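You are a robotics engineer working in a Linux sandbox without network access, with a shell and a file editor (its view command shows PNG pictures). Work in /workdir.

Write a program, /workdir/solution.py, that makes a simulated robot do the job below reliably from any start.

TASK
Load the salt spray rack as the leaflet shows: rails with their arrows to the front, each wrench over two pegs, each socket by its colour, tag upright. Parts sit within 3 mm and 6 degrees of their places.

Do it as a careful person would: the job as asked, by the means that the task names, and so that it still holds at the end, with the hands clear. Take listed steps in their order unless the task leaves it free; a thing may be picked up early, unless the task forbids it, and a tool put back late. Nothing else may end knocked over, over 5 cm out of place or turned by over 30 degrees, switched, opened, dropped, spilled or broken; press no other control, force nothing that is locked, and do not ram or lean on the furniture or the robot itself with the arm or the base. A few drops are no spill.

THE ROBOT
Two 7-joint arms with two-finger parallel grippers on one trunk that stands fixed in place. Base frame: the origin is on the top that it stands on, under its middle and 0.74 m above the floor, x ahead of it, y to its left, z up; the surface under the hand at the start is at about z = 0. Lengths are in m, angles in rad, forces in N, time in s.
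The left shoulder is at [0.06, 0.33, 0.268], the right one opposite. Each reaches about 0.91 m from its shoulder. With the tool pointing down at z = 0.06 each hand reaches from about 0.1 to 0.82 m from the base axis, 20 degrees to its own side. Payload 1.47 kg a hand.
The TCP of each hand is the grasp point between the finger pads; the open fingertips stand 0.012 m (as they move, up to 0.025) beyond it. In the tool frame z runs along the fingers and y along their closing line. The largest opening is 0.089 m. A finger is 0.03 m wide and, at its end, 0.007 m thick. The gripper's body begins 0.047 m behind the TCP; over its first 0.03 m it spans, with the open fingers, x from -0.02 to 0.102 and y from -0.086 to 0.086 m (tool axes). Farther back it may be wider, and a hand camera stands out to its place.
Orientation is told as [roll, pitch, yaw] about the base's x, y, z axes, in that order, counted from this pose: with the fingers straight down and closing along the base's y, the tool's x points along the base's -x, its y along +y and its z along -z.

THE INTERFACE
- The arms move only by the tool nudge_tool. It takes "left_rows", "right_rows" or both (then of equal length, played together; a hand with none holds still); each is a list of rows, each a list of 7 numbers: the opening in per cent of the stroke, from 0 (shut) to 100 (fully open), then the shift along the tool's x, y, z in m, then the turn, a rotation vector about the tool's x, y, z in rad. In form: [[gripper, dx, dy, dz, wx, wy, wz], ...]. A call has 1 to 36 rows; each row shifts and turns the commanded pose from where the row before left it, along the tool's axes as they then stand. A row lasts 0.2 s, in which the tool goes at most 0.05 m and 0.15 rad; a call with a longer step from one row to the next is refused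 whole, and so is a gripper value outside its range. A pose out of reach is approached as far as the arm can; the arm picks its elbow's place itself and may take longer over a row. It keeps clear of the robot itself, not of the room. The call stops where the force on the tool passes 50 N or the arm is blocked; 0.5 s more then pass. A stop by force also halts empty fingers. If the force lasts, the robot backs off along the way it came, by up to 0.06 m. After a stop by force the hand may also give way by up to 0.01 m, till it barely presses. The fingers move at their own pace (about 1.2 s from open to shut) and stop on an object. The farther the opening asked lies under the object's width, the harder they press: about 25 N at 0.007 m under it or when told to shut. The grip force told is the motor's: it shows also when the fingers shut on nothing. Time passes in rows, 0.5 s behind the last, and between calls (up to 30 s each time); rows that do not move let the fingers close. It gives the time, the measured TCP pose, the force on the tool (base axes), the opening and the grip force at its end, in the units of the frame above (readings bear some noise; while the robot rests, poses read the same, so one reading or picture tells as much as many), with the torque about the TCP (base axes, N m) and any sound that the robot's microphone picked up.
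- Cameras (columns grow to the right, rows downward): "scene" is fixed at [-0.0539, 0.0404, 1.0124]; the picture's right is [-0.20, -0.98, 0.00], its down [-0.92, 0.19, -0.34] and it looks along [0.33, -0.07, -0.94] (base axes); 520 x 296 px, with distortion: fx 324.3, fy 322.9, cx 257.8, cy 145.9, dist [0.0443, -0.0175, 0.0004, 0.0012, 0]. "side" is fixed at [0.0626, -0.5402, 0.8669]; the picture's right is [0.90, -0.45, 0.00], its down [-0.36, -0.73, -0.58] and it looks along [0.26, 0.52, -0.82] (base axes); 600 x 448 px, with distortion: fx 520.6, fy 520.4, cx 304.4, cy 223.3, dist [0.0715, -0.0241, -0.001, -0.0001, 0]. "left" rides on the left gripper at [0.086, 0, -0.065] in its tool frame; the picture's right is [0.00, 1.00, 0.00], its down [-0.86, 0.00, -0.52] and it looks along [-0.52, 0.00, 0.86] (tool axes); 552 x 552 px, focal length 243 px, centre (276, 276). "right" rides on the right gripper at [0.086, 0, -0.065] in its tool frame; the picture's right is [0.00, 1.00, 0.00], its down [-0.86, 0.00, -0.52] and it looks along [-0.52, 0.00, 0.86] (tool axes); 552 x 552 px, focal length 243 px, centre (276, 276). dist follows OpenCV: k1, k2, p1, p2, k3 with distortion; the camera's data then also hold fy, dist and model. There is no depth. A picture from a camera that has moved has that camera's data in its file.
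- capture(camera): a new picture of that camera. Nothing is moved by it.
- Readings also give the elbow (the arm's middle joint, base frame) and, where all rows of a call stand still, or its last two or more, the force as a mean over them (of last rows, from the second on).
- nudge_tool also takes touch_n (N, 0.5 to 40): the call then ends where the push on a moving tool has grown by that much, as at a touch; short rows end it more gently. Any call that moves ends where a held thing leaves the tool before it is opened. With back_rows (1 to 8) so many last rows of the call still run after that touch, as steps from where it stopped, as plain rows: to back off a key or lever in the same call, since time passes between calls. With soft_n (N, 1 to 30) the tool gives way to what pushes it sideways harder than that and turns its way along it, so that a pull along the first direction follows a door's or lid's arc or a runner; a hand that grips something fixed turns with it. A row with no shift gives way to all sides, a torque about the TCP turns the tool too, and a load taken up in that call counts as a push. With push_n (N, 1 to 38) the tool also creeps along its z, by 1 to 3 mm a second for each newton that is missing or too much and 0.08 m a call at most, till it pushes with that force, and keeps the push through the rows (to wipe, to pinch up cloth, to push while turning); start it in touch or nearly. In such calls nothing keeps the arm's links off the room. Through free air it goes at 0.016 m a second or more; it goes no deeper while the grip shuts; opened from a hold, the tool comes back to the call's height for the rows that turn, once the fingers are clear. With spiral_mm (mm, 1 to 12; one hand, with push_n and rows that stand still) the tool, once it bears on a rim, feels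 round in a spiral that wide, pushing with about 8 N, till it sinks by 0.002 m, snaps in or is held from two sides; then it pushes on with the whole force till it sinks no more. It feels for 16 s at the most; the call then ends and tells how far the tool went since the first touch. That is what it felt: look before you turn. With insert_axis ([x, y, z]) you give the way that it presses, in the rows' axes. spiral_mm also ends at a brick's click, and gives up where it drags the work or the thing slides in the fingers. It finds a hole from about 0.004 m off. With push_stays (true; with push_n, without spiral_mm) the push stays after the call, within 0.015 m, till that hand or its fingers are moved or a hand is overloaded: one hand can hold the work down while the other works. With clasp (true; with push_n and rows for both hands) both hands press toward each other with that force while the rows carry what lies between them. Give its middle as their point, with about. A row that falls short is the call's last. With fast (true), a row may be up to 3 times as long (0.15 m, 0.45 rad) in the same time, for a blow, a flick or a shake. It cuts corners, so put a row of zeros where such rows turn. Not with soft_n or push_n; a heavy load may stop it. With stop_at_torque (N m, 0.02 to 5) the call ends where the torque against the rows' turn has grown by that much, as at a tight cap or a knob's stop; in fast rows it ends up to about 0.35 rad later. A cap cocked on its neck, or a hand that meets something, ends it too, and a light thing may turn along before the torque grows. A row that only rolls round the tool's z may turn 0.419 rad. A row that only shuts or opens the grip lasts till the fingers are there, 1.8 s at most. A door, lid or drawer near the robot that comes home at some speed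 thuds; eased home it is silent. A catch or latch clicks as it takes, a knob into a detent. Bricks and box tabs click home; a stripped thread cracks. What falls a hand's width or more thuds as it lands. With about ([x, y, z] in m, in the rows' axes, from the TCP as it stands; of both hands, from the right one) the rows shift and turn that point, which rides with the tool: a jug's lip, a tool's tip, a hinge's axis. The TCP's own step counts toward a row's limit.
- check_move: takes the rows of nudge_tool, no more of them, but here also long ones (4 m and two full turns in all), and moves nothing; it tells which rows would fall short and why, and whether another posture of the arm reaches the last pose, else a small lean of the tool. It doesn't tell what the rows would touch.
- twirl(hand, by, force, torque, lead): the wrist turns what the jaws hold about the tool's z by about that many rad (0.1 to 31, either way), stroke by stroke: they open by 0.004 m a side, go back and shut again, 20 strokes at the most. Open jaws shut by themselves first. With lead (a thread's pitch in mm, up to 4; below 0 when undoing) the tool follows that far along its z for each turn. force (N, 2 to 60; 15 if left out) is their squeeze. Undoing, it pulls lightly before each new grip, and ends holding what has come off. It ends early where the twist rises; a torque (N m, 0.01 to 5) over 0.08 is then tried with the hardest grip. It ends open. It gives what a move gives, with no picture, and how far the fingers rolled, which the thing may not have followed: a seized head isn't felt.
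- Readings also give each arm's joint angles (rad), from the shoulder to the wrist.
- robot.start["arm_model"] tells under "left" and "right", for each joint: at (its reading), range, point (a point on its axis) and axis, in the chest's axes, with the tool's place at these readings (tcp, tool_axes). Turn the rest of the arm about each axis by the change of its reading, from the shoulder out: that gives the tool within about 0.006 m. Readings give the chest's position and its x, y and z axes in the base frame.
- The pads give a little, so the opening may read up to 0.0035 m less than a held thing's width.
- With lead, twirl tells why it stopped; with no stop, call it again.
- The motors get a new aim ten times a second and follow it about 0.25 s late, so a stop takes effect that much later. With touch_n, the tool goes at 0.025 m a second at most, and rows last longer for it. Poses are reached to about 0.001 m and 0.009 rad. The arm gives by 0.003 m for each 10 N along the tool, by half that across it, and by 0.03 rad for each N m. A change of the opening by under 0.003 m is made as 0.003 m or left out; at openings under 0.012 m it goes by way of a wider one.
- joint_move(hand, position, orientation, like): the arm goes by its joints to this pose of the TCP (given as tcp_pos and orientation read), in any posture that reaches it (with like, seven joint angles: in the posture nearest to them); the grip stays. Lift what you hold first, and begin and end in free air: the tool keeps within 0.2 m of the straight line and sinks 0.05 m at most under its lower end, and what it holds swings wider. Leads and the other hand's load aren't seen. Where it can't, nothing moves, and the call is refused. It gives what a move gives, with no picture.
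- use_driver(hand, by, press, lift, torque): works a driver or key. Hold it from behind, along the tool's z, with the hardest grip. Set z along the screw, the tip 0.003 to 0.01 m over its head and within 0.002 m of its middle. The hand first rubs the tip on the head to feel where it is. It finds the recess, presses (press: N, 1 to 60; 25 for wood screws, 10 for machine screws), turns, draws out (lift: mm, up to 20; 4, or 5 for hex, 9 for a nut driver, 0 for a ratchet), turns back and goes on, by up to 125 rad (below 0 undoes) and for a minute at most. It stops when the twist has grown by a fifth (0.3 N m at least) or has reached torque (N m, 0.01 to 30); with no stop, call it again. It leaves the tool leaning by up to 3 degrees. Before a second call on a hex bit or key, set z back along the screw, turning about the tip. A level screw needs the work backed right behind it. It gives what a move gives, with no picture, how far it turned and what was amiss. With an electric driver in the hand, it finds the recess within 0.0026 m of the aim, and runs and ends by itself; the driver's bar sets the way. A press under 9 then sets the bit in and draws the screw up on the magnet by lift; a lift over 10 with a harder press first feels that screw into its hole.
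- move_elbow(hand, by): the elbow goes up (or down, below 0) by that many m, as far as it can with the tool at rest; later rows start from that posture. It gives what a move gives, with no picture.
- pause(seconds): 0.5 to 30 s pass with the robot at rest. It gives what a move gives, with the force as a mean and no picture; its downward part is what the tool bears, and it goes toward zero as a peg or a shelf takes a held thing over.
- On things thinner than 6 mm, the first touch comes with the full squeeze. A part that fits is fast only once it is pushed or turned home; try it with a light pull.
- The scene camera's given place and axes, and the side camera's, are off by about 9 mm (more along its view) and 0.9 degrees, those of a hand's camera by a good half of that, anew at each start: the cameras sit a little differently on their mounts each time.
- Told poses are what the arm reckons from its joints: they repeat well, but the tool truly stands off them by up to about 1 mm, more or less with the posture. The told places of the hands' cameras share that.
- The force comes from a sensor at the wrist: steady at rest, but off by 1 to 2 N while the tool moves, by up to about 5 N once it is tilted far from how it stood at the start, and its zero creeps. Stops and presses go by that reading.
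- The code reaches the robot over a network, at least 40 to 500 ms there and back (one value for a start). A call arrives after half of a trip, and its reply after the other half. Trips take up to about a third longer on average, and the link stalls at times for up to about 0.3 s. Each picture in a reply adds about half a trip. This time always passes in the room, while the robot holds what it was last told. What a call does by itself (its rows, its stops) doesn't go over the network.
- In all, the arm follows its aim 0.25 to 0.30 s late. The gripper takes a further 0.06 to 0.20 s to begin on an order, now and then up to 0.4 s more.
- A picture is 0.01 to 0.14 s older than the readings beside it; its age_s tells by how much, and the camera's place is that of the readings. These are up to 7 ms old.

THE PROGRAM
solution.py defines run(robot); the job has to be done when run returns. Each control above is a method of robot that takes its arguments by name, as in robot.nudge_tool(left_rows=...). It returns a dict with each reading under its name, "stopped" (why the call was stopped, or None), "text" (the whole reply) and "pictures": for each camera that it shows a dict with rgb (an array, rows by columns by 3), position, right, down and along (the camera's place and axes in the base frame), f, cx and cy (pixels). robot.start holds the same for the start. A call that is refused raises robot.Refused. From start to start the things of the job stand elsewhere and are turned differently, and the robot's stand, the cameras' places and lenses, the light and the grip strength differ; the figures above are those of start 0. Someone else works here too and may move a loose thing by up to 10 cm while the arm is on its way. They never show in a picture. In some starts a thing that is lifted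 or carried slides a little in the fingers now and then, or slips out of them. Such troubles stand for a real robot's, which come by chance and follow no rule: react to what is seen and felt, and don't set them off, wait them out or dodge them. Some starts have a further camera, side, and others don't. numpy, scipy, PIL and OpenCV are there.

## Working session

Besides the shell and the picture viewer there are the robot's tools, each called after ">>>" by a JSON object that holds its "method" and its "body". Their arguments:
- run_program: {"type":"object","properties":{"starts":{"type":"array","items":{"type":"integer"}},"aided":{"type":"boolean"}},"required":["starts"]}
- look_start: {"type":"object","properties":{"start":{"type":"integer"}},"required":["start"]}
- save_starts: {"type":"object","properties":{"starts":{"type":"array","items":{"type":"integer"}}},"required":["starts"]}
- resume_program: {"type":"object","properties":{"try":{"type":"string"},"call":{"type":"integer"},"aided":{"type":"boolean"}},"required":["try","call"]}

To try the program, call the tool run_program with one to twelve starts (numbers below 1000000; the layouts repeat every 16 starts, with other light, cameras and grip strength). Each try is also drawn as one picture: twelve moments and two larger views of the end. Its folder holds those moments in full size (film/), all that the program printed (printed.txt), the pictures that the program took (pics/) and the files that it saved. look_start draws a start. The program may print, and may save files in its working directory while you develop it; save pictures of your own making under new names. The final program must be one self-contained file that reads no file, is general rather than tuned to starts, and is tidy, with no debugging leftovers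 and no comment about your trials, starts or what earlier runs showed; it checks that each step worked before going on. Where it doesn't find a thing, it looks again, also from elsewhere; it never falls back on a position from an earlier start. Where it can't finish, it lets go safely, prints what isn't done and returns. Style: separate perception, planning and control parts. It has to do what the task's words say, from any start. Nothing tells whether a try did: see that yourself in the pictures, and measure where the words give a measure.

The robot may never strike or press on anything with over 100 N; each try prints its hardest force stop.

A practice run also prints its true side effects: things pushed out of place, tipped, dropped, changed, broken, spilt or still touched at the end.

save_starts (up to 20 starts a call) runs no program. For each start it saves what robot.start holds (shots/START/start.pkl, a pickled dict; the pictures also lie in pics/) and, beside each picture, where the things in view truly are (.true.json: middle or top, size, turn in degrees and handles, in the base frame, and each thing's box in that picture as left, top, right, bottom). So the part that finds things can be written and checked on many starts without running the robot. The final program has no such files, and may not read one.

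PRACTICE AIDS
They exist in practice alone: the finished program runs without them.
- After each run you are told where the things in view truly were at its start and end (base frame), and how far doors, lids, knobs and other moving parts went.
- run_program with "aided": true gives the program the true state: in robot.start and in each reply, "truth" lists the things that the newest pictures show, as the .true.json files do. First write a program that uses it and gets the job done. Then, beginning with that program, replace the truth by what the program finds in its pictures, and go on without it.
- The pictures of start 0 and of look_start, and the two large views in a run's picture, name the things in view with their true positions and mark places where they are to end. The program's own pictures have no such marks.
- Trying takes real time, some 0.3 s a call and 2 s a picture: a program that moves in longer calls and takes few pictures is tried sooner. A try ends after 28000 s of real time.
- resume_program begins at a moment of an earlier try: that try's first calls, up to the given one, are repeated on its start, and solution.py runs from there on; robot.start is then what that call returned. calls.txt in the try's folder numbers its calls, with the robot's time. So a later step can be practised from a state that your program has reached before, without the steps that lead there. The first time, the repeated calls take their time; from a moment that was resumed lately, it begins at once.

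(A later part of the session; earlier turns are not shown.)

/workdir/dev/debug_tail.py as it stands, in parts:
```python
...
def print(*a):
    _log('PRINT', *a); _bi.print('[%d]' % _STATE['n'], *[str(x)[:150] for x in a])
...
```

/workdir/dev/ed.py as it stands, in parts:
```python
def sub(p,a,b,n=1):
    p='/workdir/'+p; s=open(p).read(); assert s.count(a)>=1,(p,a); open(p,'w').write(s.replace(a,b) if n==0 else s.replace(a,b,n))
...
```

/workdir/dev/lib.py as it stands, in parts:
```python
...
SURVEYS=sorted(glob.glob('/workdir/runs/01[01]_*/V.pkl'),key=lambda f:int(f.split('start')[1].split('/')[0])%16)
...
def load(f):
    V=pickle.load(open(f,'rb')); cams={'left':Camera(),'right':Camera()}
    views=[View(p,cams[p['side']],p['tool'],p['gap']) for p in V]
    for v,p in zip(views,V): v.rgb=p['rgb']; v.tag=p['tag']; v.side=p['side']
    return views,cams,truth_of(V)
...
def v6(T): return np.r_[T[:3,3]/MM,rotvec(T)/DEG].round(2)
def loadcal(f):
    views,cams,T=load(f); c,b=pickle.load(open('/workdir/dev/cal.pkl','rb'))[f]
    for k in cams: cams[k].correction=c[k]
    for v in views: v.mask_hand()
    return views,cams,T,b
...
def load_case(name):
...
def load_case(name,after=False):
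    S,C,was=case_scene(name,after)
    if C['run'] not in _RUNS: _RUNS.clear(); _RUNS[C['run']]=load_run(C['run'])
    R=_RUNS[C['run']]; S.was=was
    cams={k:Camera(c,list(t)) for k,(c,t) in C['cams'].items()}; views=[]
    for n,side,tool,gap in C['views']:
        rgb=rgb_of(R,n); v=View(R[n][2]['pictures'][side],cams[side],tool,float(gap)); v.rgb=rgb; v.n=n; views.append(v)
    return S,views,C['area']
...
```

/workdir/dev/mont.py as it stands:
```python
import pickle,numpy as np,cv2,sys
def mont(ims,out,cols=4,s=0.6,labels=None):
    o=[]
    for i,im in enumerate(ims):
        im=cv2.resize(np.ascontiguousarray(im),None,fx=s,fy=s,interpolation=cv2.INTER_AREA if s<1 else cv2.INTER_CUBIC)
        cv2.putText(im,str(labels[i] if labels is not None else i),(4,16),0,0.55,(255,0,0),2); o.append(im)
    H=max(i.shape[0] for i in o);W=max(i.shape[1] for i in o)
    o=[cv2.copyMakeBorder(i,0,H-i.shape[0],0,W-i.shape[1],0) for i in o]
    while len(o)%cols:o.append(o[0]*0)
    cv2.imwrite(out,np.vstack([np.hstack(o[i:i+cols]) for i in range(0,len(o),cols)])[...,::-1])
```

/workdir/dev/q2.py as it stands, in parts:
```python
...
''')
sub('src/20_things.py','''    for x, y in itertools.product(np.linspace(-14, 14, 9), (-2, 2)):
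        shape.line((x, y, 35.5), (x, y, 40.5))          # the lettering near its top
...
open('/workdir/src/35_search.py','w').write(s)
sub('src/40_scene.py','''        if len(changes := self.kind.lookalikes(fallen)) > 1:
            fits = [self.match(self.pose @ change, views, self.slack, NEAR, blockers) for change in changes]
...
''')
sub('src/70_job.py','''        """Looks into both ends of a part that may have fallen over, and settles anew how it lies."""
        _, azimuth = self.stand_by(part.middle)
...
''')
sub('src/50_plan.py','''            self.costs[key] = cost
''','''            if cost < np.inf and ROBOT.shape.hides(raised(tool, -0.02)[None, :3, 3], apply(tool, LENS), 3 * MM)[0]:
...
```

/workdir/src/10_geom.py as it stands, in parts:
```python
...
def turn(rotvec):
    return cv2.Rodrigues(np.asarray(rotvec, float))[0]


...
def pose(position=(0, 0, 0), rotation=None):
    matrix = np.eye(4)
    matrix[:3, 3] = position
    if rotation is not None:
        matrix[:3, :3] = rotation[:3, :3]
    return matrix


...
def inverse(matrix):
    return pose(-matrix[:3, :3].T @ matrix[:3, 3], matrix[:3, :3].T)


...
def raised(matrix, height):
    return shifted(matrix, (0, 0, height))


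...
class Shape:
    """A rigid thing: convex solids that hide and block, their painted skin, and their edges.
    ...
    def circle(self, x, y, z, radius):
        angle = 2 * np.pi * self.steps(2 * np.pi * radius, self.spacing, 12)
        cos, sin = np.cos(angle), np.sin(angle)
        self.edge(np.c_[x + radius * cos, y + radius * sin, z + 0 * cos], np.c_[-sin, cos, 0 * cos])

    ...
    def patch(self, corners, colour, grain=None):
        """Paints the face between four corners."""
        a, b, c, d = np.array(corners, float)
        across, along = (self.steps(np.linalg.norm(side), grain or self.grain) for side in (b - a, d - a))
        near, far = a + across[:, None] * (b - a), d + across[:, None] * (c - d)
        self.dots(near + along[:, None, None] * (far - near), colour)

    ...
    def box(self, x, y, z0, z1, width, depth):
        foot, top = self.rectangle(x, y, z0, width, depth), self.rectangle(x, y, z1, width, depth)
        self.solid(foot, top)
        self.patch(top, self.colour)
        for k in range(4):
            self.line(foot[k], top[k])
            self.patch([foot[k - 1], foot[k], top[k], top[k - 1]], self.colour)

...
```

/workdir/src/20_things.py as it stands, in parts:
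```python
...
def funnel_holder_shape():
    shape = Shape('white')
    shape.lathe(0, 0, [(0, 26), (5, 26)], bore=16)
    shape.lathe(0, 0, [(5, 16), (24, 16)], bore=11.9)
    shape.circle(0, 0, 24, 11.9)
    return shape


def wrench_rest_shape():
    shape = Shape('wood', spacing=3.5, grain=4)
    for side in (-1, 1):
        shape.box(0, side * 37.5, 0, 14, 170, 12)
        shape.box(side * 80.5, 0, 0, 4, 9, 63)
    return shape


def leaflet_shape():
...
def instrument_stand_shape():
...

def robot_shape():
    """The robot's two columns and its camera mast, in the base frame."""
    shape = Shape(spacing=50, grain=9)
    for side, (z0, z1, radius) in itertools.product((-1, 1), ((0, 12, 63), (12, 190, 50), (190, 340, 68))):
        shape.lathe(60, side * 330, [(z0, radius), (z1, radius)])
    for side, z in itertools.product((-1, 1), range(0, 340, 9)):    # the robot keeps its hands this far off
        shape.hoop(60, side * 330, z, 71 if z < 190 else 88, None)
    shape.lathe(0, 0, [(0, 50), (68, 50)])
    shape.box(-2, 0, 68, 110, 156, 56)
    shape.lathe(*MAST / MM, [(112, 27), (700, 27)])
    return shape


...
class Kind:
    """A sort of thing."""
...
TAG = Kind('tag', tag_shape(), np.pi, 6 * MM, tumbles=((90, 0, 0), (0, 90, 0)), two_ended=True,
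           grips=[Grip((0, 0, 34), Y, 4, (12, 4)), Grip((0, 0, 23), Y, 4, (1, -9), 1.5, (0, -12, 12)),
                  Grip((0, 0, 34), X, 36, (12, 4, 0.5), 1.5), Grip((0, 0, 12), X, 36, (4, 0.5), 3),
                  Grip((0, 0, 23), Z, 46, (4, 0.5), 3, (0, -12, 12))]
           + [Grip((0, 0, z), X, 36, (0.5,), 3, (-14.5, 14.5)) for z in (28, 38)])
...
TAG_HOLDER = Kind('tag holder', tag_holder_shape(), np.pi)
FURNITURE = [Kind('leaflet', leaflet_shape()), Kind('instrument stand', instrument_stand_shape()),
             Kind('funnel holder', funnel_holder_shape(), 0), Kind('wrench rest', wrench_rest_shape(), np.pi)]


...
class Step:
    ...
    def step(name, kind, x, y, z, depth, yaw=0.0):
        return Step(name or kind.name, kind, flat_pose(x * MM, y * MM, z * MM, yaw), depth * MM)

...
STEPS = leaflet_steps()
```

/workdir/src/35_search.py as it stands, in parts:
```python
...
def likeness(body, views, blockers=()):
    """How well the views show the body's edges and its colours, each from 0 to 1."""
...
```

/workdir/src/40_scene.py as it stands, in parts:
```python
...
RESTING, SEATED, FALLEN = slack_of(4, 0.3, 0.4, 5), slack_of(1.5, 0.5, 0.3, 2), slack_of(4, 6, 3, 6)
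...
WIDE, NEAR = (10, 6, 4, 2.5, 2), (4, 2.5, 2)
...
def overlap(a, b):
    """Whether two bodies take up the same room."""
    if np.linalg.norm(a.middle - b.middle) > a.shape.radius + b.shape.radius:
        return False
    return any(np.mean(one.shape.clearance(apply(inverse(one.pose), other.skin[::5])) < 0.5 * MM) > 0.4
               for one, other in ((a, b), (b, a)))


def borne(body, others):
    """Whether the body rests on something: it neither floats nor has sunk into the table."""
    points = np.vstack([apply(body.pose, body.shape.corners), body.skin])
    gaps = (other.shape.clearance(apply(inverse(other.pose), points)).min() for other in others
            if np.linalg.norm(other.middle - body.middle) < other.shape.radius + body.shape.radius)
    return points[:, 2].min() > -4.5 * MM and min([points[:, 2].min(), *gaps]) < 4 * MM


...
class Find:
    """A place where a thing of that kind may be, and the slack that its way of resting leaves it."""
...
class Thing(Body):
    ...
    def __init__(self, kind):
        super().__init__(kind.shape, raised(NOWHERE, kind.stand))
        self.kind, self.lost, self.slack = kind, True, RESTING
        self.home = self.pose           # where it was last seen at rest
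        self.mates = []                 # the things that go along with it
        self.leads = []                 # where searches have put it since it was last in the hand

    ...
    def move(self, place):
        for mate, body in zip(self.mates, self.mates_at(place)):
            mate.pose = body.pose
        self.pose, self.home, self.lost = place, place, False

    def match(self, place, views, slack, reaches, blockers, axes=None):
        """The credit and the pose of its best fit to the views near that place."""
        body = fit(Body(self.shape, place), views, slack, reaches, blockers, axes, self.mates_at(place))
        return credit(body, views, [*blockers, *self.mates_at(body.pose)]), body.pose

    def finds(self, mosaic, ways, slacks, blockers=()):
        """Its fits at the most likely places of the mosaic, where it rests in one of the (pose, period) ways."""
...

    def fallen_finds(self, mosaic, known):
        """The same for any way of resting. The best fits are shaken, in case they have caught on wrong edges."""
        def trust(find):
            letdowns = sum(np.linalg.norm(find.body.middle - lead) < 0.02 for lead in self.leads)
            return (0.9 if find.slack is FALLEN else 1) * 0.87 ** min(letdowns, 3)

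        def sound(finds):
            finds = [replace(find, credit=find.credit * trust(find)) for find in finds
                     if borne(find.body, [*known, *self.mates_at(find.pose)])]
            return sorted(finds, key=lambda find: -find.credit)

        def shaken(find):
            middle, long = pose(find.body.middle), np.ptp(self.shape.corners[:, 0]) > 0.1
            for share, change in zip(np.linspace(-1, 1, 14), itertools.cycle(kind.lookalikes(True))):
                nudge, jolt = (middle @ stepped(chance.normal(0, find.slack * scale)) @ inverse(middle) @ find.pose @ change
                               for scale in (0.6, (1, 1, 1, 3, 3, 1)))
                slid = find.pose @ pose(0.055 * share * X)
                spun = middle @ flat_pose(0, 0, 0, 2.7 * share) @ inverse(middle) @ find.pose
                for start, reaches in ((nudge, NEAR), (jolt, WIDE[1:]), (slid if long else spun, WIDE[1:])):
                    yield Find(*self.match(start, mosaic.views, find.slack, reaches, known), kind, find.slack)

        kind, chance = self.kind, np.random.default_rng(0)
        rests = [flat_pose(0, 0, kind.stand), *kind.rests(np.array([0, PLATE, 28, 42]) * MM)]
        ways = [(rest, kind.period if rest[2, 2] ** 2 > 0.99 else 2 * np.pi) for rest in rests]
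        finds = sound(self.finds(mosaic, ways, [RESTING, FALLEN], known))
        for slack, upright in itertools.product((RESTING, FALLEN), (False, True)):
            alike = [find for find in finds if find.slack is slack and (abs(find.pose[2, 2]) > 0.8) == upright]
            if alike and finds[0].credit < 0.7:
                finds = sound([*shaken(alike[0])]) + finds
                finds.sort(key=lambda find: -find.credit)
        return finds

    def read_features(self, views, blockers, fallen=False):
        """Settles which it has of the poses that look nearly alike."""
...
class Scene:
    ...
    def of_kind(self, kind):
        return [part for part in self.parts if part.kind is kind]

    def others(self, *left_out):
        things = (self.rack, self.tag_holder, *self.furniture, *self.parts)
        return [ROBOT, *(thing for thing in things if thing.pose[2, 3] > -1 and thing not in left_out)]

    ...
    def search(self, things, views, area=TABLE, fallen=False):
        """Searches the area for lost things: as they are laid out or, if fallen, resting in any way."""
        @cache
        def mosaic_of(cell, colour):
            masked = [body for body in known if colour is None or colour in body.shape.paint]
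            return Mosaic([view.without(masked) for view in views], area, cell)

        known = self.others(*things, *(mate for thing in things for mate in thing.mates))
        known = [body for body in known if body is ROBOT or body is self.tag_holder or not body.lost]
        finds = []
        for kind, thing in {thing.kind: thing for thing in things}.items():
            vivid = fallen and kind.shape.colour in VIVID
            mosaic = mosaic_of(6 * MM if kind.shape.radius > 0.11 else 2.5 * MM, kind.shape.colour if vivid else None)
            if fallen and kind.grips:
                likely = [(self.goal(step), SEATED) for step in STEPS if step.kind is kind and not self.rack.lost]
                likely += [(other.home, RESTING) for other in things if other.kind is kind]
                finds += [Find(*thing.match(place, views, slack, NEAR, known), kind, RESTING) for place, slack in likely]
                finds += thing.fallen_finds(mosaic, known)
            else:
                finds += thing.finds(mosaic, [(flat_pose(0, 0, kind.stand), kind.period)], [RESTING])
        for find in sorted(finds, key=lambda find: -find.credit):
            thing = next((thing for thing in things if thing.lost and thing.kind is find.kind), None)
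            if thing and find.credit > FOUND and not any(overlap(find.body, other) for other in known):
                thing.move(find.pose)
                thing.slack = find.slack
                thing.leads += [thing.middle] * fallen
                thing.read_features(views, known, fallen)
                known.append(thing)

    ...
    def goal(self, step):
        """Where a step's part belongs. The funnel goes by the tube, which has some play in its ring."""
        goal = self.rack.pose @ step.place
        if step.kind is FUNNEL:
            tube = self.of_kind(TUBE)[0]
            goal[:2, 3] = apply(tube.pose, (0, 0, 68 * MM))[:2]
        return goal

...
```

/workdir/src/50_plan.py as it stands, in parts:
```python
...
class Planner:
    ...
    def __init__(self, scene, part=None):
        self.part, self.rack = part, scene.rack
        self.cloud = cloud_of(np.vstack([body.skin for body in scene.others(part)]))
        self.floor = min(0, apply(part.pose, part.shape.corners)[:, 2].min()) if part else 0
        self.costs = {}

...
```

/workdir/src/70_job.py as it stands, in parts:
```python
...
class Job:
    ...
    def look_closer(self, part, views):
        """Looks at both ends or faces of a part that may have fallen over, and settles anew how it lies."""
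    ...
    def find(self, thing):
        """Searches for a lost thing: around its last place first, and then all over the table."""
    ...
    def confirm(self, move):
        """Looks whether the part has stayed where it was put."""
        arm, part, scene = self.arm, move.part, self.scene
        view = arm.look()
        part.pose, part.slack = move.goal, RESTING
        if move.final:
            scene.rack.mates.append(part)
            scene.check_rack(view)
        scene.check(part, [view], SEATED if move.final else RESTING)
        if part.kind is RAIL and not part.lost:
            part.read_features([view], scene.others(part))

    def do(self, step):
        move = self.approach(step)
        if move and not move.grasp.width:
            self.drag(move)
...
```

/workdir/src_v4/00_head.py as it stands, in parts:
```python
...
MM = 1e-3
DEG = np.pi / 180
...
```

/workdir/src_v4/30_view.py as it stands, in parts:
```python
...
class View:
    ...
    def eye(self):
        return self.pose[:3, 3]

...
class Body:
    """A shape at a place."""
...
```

View /workdir/v/a.png

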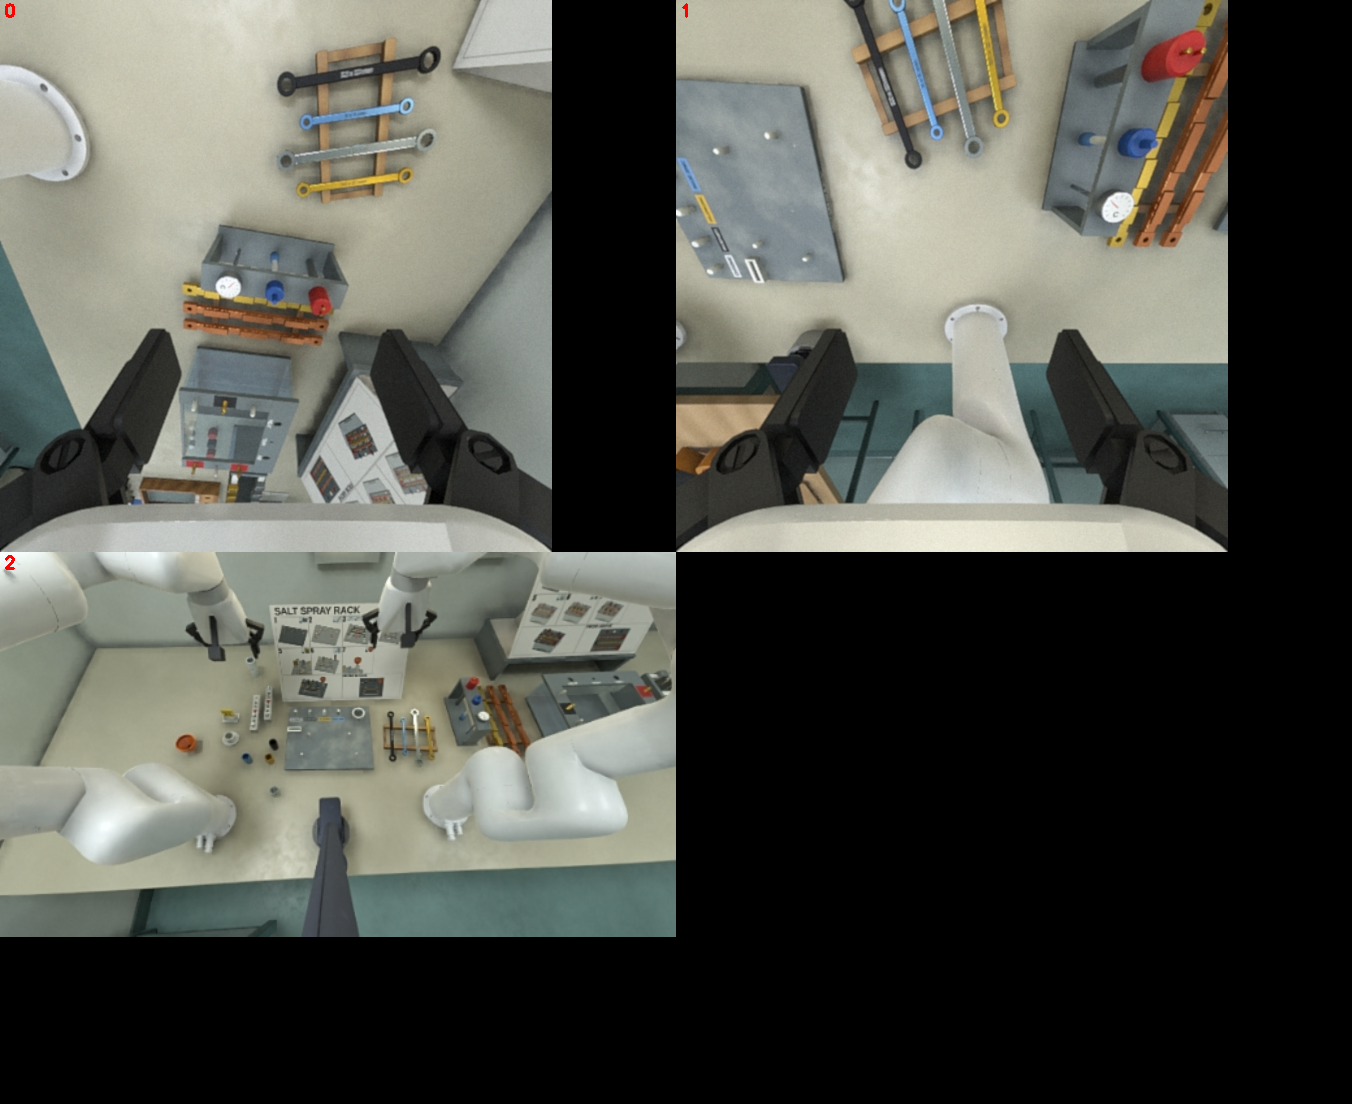

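```bash
cd /workdir/dev && export OMP_NUM_THREADS=1; cat > q.py <<'E'
from lib import *
views,cams,T,b=loadcal(SURVEYS[2])
v=[v for v in views if v.side=='right' and v.eye[2]>0.3][0]
def ray(v,u): return v.pose[:3,:3]@np.r_[(np.array(u)-v.centre)/v.focal,1]
for n,u in dict(wall1=(551,192),wall2=(441,345),tank1=(197,347),tank2=(292,357),shelf=(340,333)).items():
    r=ray(v,u); print(n,v.eye-r*v.eye[2]/r[2]-(0.395,-0.451,0))
# vertical ortho of the wall plane for layouts
def ortho(p,axis,val,c=0.004,W=420,H=220):
    a=0.6-c*np.arange(W); zs=0.85-c*np.arange(H)
    P=np.stack(np.broadcast_arrays(val+0*a[None],a[None],zs[:,None]),-1)-p['position']
    L=P@np.c_[p['right'],p['down'],p['along']]; a=L[...,:2]/L[...,2:]; r2=(a**2).sum(-1,keepdims=True)
    d=p.get('dist',[0]*5); a=a*(1+d[0]*r2+d[1]*r2**2)
    uv=a*[p['f'],p.get('fy',p['f'])]+[p['cx'],p['cy']]; uv[(L[...,2]<0)|(r2[...,0]>2)]=-9
    im=cv2.remap(np.array(p['rgb']),*np.float32(uv).transpose(2,0,1),cv2.INTER_LINEAR)
    for z in np.arange(0,.85,.1):
        for y in np.arange(-1,.6,.1): cv2.circle(im,(int((0.6-y)/c),int((0.85-z)/c)),1,(255,0,0),-1)
    return im
ims=[];ls=[]
for i in [3,19,35,51,100003,13,7,10,18,14]:
    st=pickle.load(open('/workdir/shots/%d/start.pkl'%i,'rb')); P=pickle.load(open('scene%d.pkl'%(i%16),'rb'))
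    for k in ('scene','side'):
        if k in st['pictures']: ims.append(ortho(st['pictures'][k],0,P[3][0,3]+0.405)); ls.append('%d%s'%(i,k)); print(i,k,st['pictures'][k]['position'])
mont(ims[:15],'/workdir/v/a.png',3,1,ls[:15])
E
python3 q.py
```

```text
wall1 [0.392 0.168 0.   ]
wall2 [ 0.398 -0.159  0.   ]
tank1 [-0.126 -0.256  0.   ]
tank2 [ 0.085 -0.252 -0.   ]
shelf [ 0.169 -0.163 -0.   ]
3 scene [ 0.038 -0.28   1.056]
3 side [ 0.233 -0.804  0.646]
19 scene [ 0.567 -0.258  1.151]
19 side [-0.425 -1.758  0.527]
35 scene [ 0.069 -0.063  1.101]
35 side [0.537 0.658 0.759]
51 scene [ 0.036 -0.059  1.099]
51 side [0.091 0.721 0.768]
100003 scene [-0.189 -0.308  1.363]
100003 side [0.466 0.612 0.842]
13 scene [-0.079 -0.438  1.461]
13 side [ 0.436 -0.999  1.258]
7 scene [ 0.349 -0.222  1.395]
7 side [ 0.053 -0.782  0.334]
10 scene [ 0.283 -0.051  1.04 ]
10 side [0.061 0.763 0.761]
18 scene [0.263 0.223 1.107]
18 side [-0.299 -0.786  1.516]
14 scene [-0.092 -0.003  0.776]
14 side [0.198 0.768 0.701]
```

View /workdir/v/a.png

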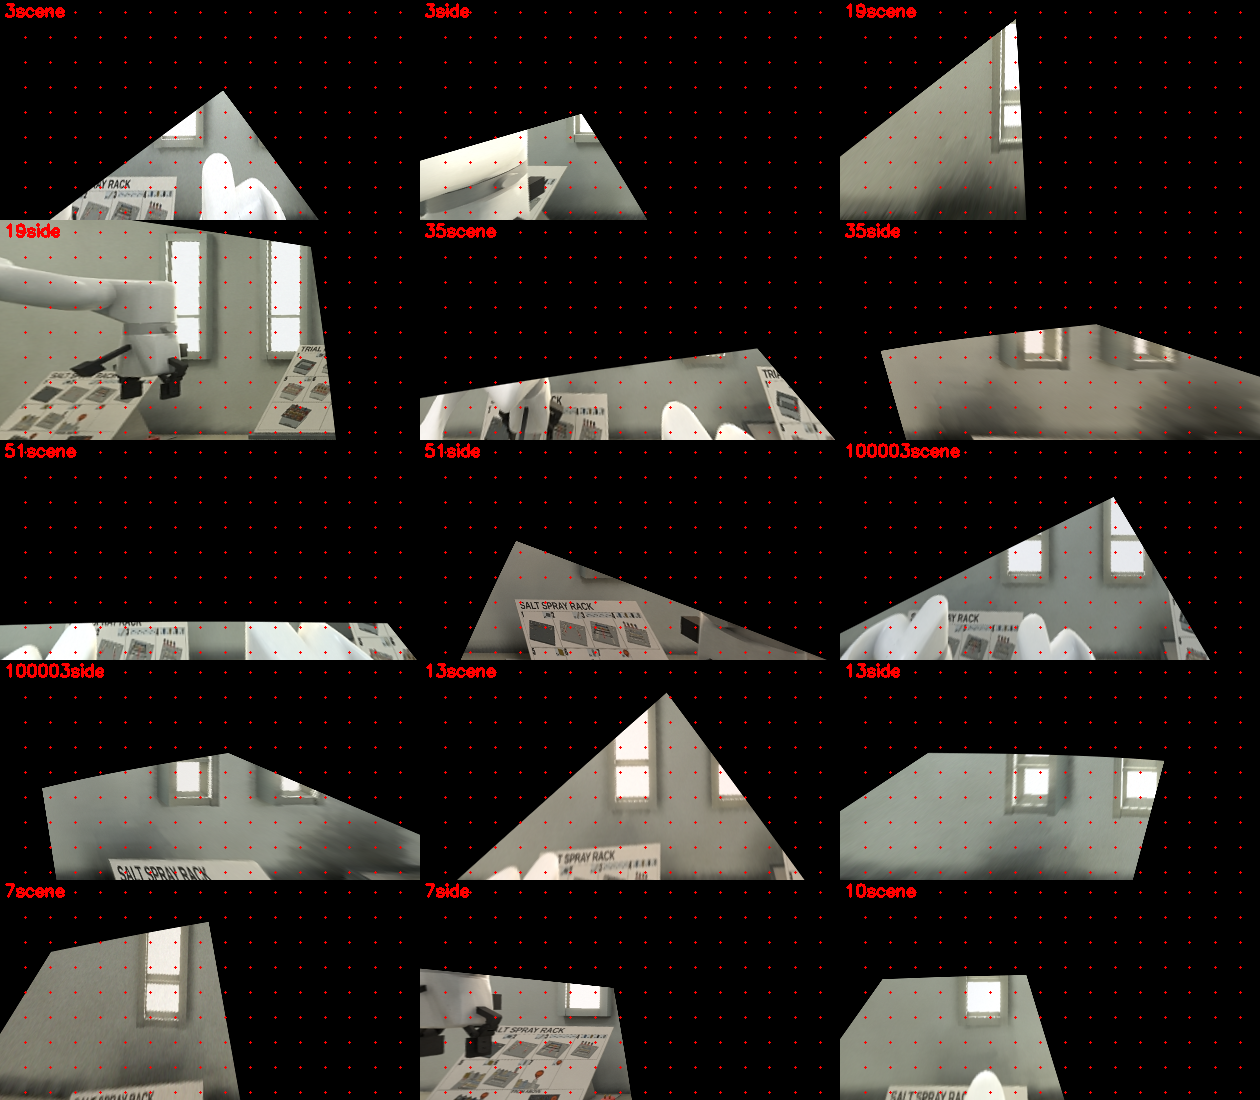

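```bash
cd /workdir && cp -r src src_v5 && cd dev && cat ed.py t4.py p2.py && export OMP_NUM_THREADS=1; cat > q.py <<'E'
from lib import *
for n in (294,298,319,351,372):
    S,views,area=load_case('020_start83_%d'%n); tag=S.of_kind(TAG)[0]; known=S.others(tag); goal=S.goal(STEPS[10])
    best=[]
    for tilt in range(-40,41,10):
      for dz in (3,8):
        st=goal@pose((0,0,.023+dz*MM),turn((0,tilt*DEG,0)))@pose((0,0,-.023))
        sc,p=tag.match(st,views,FALLEN,WIDE[1:],known); best.append((round(sc,2),tilt,dz,v6(inverse(goal)@p),likeness(Body(tag.shape,p),views,known),borne(Body(tag.shape,p),known),[o.kind.name for o in known[1:] if overlap(Body(tag.shape,p),o)]))
    best.sort(key=lambda e:-e[0]); print(n,len(views)); [print('  ',b) for b in best[:3]]
E
python3 q.py
```

```text
def sub(p,a,b,n=1):
    p='/workdir/'+p; s=open(p).read(); assert s.count(a)>=1,(p,a); open(p,'w').write(s.replace(a,b) if n==0 else s.replace(a,b,n))
def span(p,a,b,new):
    p='/workdir/'+p; s=open(p).read(); i=s.index(a); j=s.index(b,i+1) if b else len(s); open(p,'w').write(s[:i]+new+s[j:])
from lib import *
names=[n if n[0]=='0' else '016_start'+n for n in sys.argv[1:]] or case_names()
for name in names:
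    S,views,area=load_case(name); A=case_scene(name,True)[0] if name[:3]>'015' else None
    lost=[p for p in (S.rack,*S.parts) if p.lost]; t=time.time(); S.search(lost,views,area,True); t=time.time()-t
    for p in lost:
        old=A and (A.rack,*A.parts)[(S.rack,*S.parts).index(p)]
        same='' if old is None else 'same' if (old.lost and p.lost) or (not old.lost and not p.lost and np.linalg.norm(old.middle-p.middle)<0.004 and angle_between(old.pose[:3,2],p.pose[:3,2])<0.3) else 'DIFF(was %s)'%('lost' if old.lost else (old.middle/MM).round())
        if p.lost: print(name[4:],p.kind.name,'LOST',same); continue
        print(name[4:],'%.0fs'%t,p.kind.name,(p.middle/MM).round(),p.pose[:3,2].round(2),'F' if p.slack is FALLEN else 'R','%.2f'%credit(p,views,S.others(p,*p.mates)),same,flush=True)
"""p2.py [cases]: plan for each part that a case's search found"""
from lib import *
names=[n if n[0]=='0' else '016_start'+n for n in sys.argv[1:]] or case_names('01[6-9]*')
for name in names:
    S,C,was=case_scene(name,True); left=S.steps_left()
    hands=[(Reach(s),t,0) for s,t in zip(('left','right'),C['tools'])]
    for p in was:
        if p.lost or p in S.rack.mates or p not in S.parts: continue
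        step=next((s for s in left if s.kind is p.kind),None); t=time.time()
        m=Planner(S,p).plan(S.goal(step),hands)
        if m is None and (m:=Planner(S,p).drag(hands)): print('drag',(m.goal-p.pose)[:2,3]/MM)
        print(name[4:],p.kind.name,(p.middle/MM).round().astype(int),'z',p.pose[:3,2].round(1),'%.0fs'%(time.time()-t),'NONE' if m is None else '%s %d %.1f w%.0f lean %.0f/%.0f'%('final' if m.final else 'RELAY',m.reach.sign,m.cost,m.grasp.width/MM,*(angle_between(x[:3,2],-Z)/DEG for x in (m.pick,m.place))),flush=True)
294 3
   (np.float64(0.71), -10, 3, array([  7.51,   0.14,   6.28,  -0.38, -22.63,   0.06]), (np.float64(0.7092621524070046), np.float64(0.9517913971871472)), np.True_, [])
   (np.float64(0.71), -10, 8, array([  7.49,   0.16,   6.32,  -0.35, -22.62,   0.06]), (np.float64(0.7090272400217883), np.float64(0.9524278821476234)), np.True_, [])
   (np.float64(0.7), -40, 3, array([  7.66,   0.18,   6.42,  -0.32, -23.15,   0.08]), (np.float64(0.6986647214079703), np.float64(0.9563197586726999)), np.True_, [])
298 5
   (np.float64(0.74), -40, 3, array([  7.56,   0.08,   6.58,  -0.37, -23.17,   0.14]), (np.float64(0.7432788006458936), np.float64(0.9796269727403156)), np.True_, [])
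   (np.float64(0.74), -40, 8, array([  7.57,   0.08,   6.58,  -0.37, -23.17,   0.13]), (np.float64(0.7437553491399591), np.float64(0.9807196198234894)), np.True_, [])
   (np.float64(0.74), -30, 3, array([  7.55,   0.09,   6.58,  -0.37, -23.16,   0.15]), (np.float64(0.7428100928907165), np.float64(0.9809637215209971)), np.True_, [])
319 10
   (np.float64(0.7), -40, 3, array([  7.59,  -0.3 ,   6.68,  -0.71, -23.06,   0.18]), (np.float64(0.6975622126430057), np.float64(0.9045713799267899)), np.True_, [])
   (np.float64(0.7), -30, 3, array([  7.58,  -0.31,   6.68,  -0.71, -23.  ,   0.15]), (np.float64(0.6994196372193213), np.float64(0.9055479995466394)), np.True_, [])
   (np.float64(0.7), -30, 8, array([  7.57,  -0.3 ,   6.67,  -0.7 , -22.97,   0.15]), (np.float64(0.6973883297568033), np.float64(0.9051037226484796)), np.True_, [])
351 5
   (np.float64(0.74), -10, 3, array([ 12.04,   0.07,   8.05,  -0.35, -27.57,   1.5 ]), (np.float64(0.7352196376033272), np.float64(0.9524901578565149)), np.True_, [])
   (np.float64(0.74), -10, 8, array([ 12.04,   0.08,   8.05,  -0.32, -27.57,   1.49]), (np.float64(0.7350451062317265), np.float64(0.9525062943465324)), np.True_, [])
   (np.float64(0.73), -40, 3, array([ 12.04,   0.07,   8.06,  -0.35, -27.6 ,   1.5 ]), (np.float64(0.7343610258250569), np.float64(0.9520485236896316)), np.True_, [])
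372 10
   (np.float64(0.7), -40, 3, array([ 12.12,  -0.48,   8.05,  -0.72, -27.6 ,   1.76]), (np.float64(0.7020716261827273), np.float64(0.921480643539467)), np.True_, [])
   (np.float64(0.7), -40, 8, array([ 12.13,  -0.49,   8.04,  -0.73, -27.6 ,   1.76]), (np.float64(0.7001273979663449), np.float64(0.9215392681136626)), np.True_, [])
   (np.float64(0.7), -30, 3, array([ 12.12,  -0.49,   8.04,  -0.73, -27.58,   1.77]), (np.float64(0.7002499830965222), np.float64(0.9222900283107894)), np.True_, [])
```

```bash
cd /workdir/dev && export OMP_NUM_THREADS=1; cat > q.py <<'E'
from lib import *
views,cams,T,b=loadcal(SURVEYS[2])
v=[v for v in views if v.side=='right' and v.eye[2]>0.3][0]
def ray(v,u): return v.pose[:3,:3]@np.r_[(np.array(u)-v.centre)/v.focal,1]
for n,u in dict(tank1=(181,390),tank2=(298,400),shelftop=(352,362),leaf=(300,478)).items():
    r=ray(v,u); y=-0.451-(0.254 if 'tank' in n else 0.163 if 'shelf' in n else 0.25); print(n,v.eye+r*(y-v.eye[1])/r[1]-(0.395,-0.451,0))
E
python3 q.py
cat > e.py <<'E'
from ed import *
sub('src/20_things.py','''def robot_shape():''','''def surroundings_shape():
    """The two walls, the shelf and the tank that bound the work, with a margin, in the instrument stand's frame."""
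    shape = Shape(spacing=500, grain=28)
    for a, b in (((345, -400), (345, 1330)), ((345, 1330), (-500, 1330))):
        shape.patch([(*a, 0), (*b, 0), (*b, 620), (*a, 620)], None)
    shape.box(250, -280, 0, 450, 190, 270)
    shape.box(-20, -360, 0, 180, 260, 250)
    return shape


def robot_shape():''')
sub('src/20_things.py','''FURNITURE = [Kind('leaflet', leaflet_shape()), Kind('instrument stand', instrument_stand_shape()),
             Kind('funnel holder', funnel_holder_shape(), 0), Kind('wrench rest', wrench_rest_shape(), np.pi)]
''','''INSTRUMENT_STAND = Kind('instrument stand', instrument_stand_shape())
FURNITURE = [Kind('leaflet', leaflet_shape()), INSTRUMENT_STAND,
             Kind('funnel holder', funnel_holder_shape(), 0), Kind('wrench rest', wrench_rest_shape(), np.pi)]
SURROUNDINGS = surroundings_shape()
''')
sub('src/40_scene.py','''        return [part for part in self.parts if part.kind is kind]
''','''        return [thing for thing in (*self.parts, *self.furniture) if thing.kind is kind]

    @property
    def surroundings(self):
        return Body(SURROUNDINGS, self.of_kind(INSTRUMENT_STAND)[0].pose)
''')
sub('src/50_plan.py','''for body in scene.others(part)]))''','''for body in (*scene.others(part), scene.surroundings)]))''')
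sub('src/40_scene.py','''    def fallen_finds(self, mosaic, known):
        """The same for any way of resting. The best fits are shaken, in case they have caught on wrong edges."""
''','''    def fallen_finds(self, mosaic, known, goals):
        """The same for any way of resting, be it cocked in one of its goals.

        The best fits are shaken, in case they have caught on wrong edges.
        """
''')
sub('src/40_scene.py','''        def shaken(find):''','''        def cocked(goal):
            for axis, angle in itertools.product((X, Y), (-0.4, -0.15, 0.15, 0.4)):
                start = raised(goal, 5 * MM) @ pose(self.shape.middle, turn(angle * axis)) @ pose(-self.shape.middle)
                yield Find(*self.match(start, mosaic.views, FALLEN, WIDE[1:], known), kind, FALLEN)

        def shaken(find):''')
sub('src/40_scene.py','''        finds = sound(self.finds(mosaic, ways, [RESTING, FALLEN], known))
''','''        finds = sound([*self.finds(mosaic, ways, [RESTING, FALLEN], known), *itertools.chain(*map(cocked, goals))])
''')
sub('src/40_scene.py','''                likely = [(self.goal(step), SEATED) for step in STEPS if step.kind is kind and not self.rack.lost]
                likely += [(other.home, RESTING) for other in things if other.kind is kind]
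''','''                goals = [self.goal(step) for step in STEPS if step.kind is kind and not self.rack.lost]
                likely = [(goal, SEATED) for goal in goals] + [(other.home, RESTING) for other in things if other.kind is kind]
''')
sub('src/40_scene.py','thing.fallen_finds(mosaic, known)','thing.fallen_finds(mosaic, known, goals)')
E
python3 e.py; (python3 t4.py $(ls cases | grep 020_start83 | sed 's/.pkl//') > o1.txt 2>&1 &); python3 pl.py 0 2 10 12 14 | grep -E "^[0-9]|NO PLAN|RELAY| c([5-9]|[1-9][0-9])\."; sleep 60; cat o1.txt
```

```text
tank1 [-0.127 -0.254  0.103]
tank2 [ 0.091 -0.254  0.1  ]
shelftop [ 0.175 -0.163  0.073]
leaf [ 0.082 -0.25   0.223]
0 13s sis R c1.9 l15 g13 r7/13 tw1.1/1.1 h0.13/0.14 39 0.2
2 4s rir R c2.2 l15 g13 r14/8 tw-1.1/1.2 h0.13/0.13 40 0.1
10 5s sis L c2.2 l30 g13 r12/13 tw-0.2/-0.3 h0.13/0.13 24 0.0
12 5s ler R c5.6 l0 g6 r2/6 tw-1.0/-1.3 h0.34/0.12 33 0.1
14 5s blw R c2.0 l15 g13 r11/20 tw-0.3/-2.4 h0.13/0.14 40 0.2
start83_263 5s tag [349. 121.  17.] [0.03 1.   0.  ] R 0.77 same
start83_267 5s tag [349. 121.  18.] [0.03 1.   0.  ] R 0.76 same
start83_294 5s tag [324.  61.  42.] [0.01 0.38 0.92] F 0.70 DIFF(was [324.  56.  37.])
start83_298 4s tag [324.  61.  42.] [0.01 0.39 0.92] F 0.74 DIFF(was lost)
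start83_315 15s tag [323.  60.  38.] [-0.01 -0.   -1.  ] R 0.56 same
start83_319 18s tag [323.  61.  42.] [0.01 0.39 0.92] F 0.70 DIFF(was [323.  59.  38.])
start83_347 4s tag [323.  58.  42.] [0.   0.45 0.89] F 0.72 DIFF(was [322.  60.  37.])
start83_351 16s tag [323.  58.  43.] [0.   0.46 0.89] F 0.73 DIFF(was lost)
start83_368 16s tag [323.  57.  42.] [0.   0.45 0.89] F 0.67 DIFF(was [323.  59.  38.])
```

```bash
cd /workdir/dev && export OMP_NUM_THREADS=1; cat > e.py <<'E'
from ed import *
sub('src/20_things.py','shape.box(-20, -360, 0, 180, 260, 250)','shape.box(-20, -360, 0, 150, 260, 250)')
sub('src/40_scene.py','''        self.leads = []                 # where''','''        self.strayed = False            # whether it has had to be searched for, and so may have turned over
        self.leads = []                 # where''')
sub('src/40_scene.py','''                thing.slack = find.slack
''','''                thing.slack, thing.strayed = find.slack, fallen
''')
sub('src/70_job.py','''            part.read_features([view], scene.others(part))

    def do(''','''            part.read_features([view], scene.others(part))
        if part.kind.two_ended and part.strayed and move.final:
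            self.look_closer(part, [view])

    def do(''')
E
python3 e.py; cd ..; ./build.sh debug
```

```text
2062 solution.py
```

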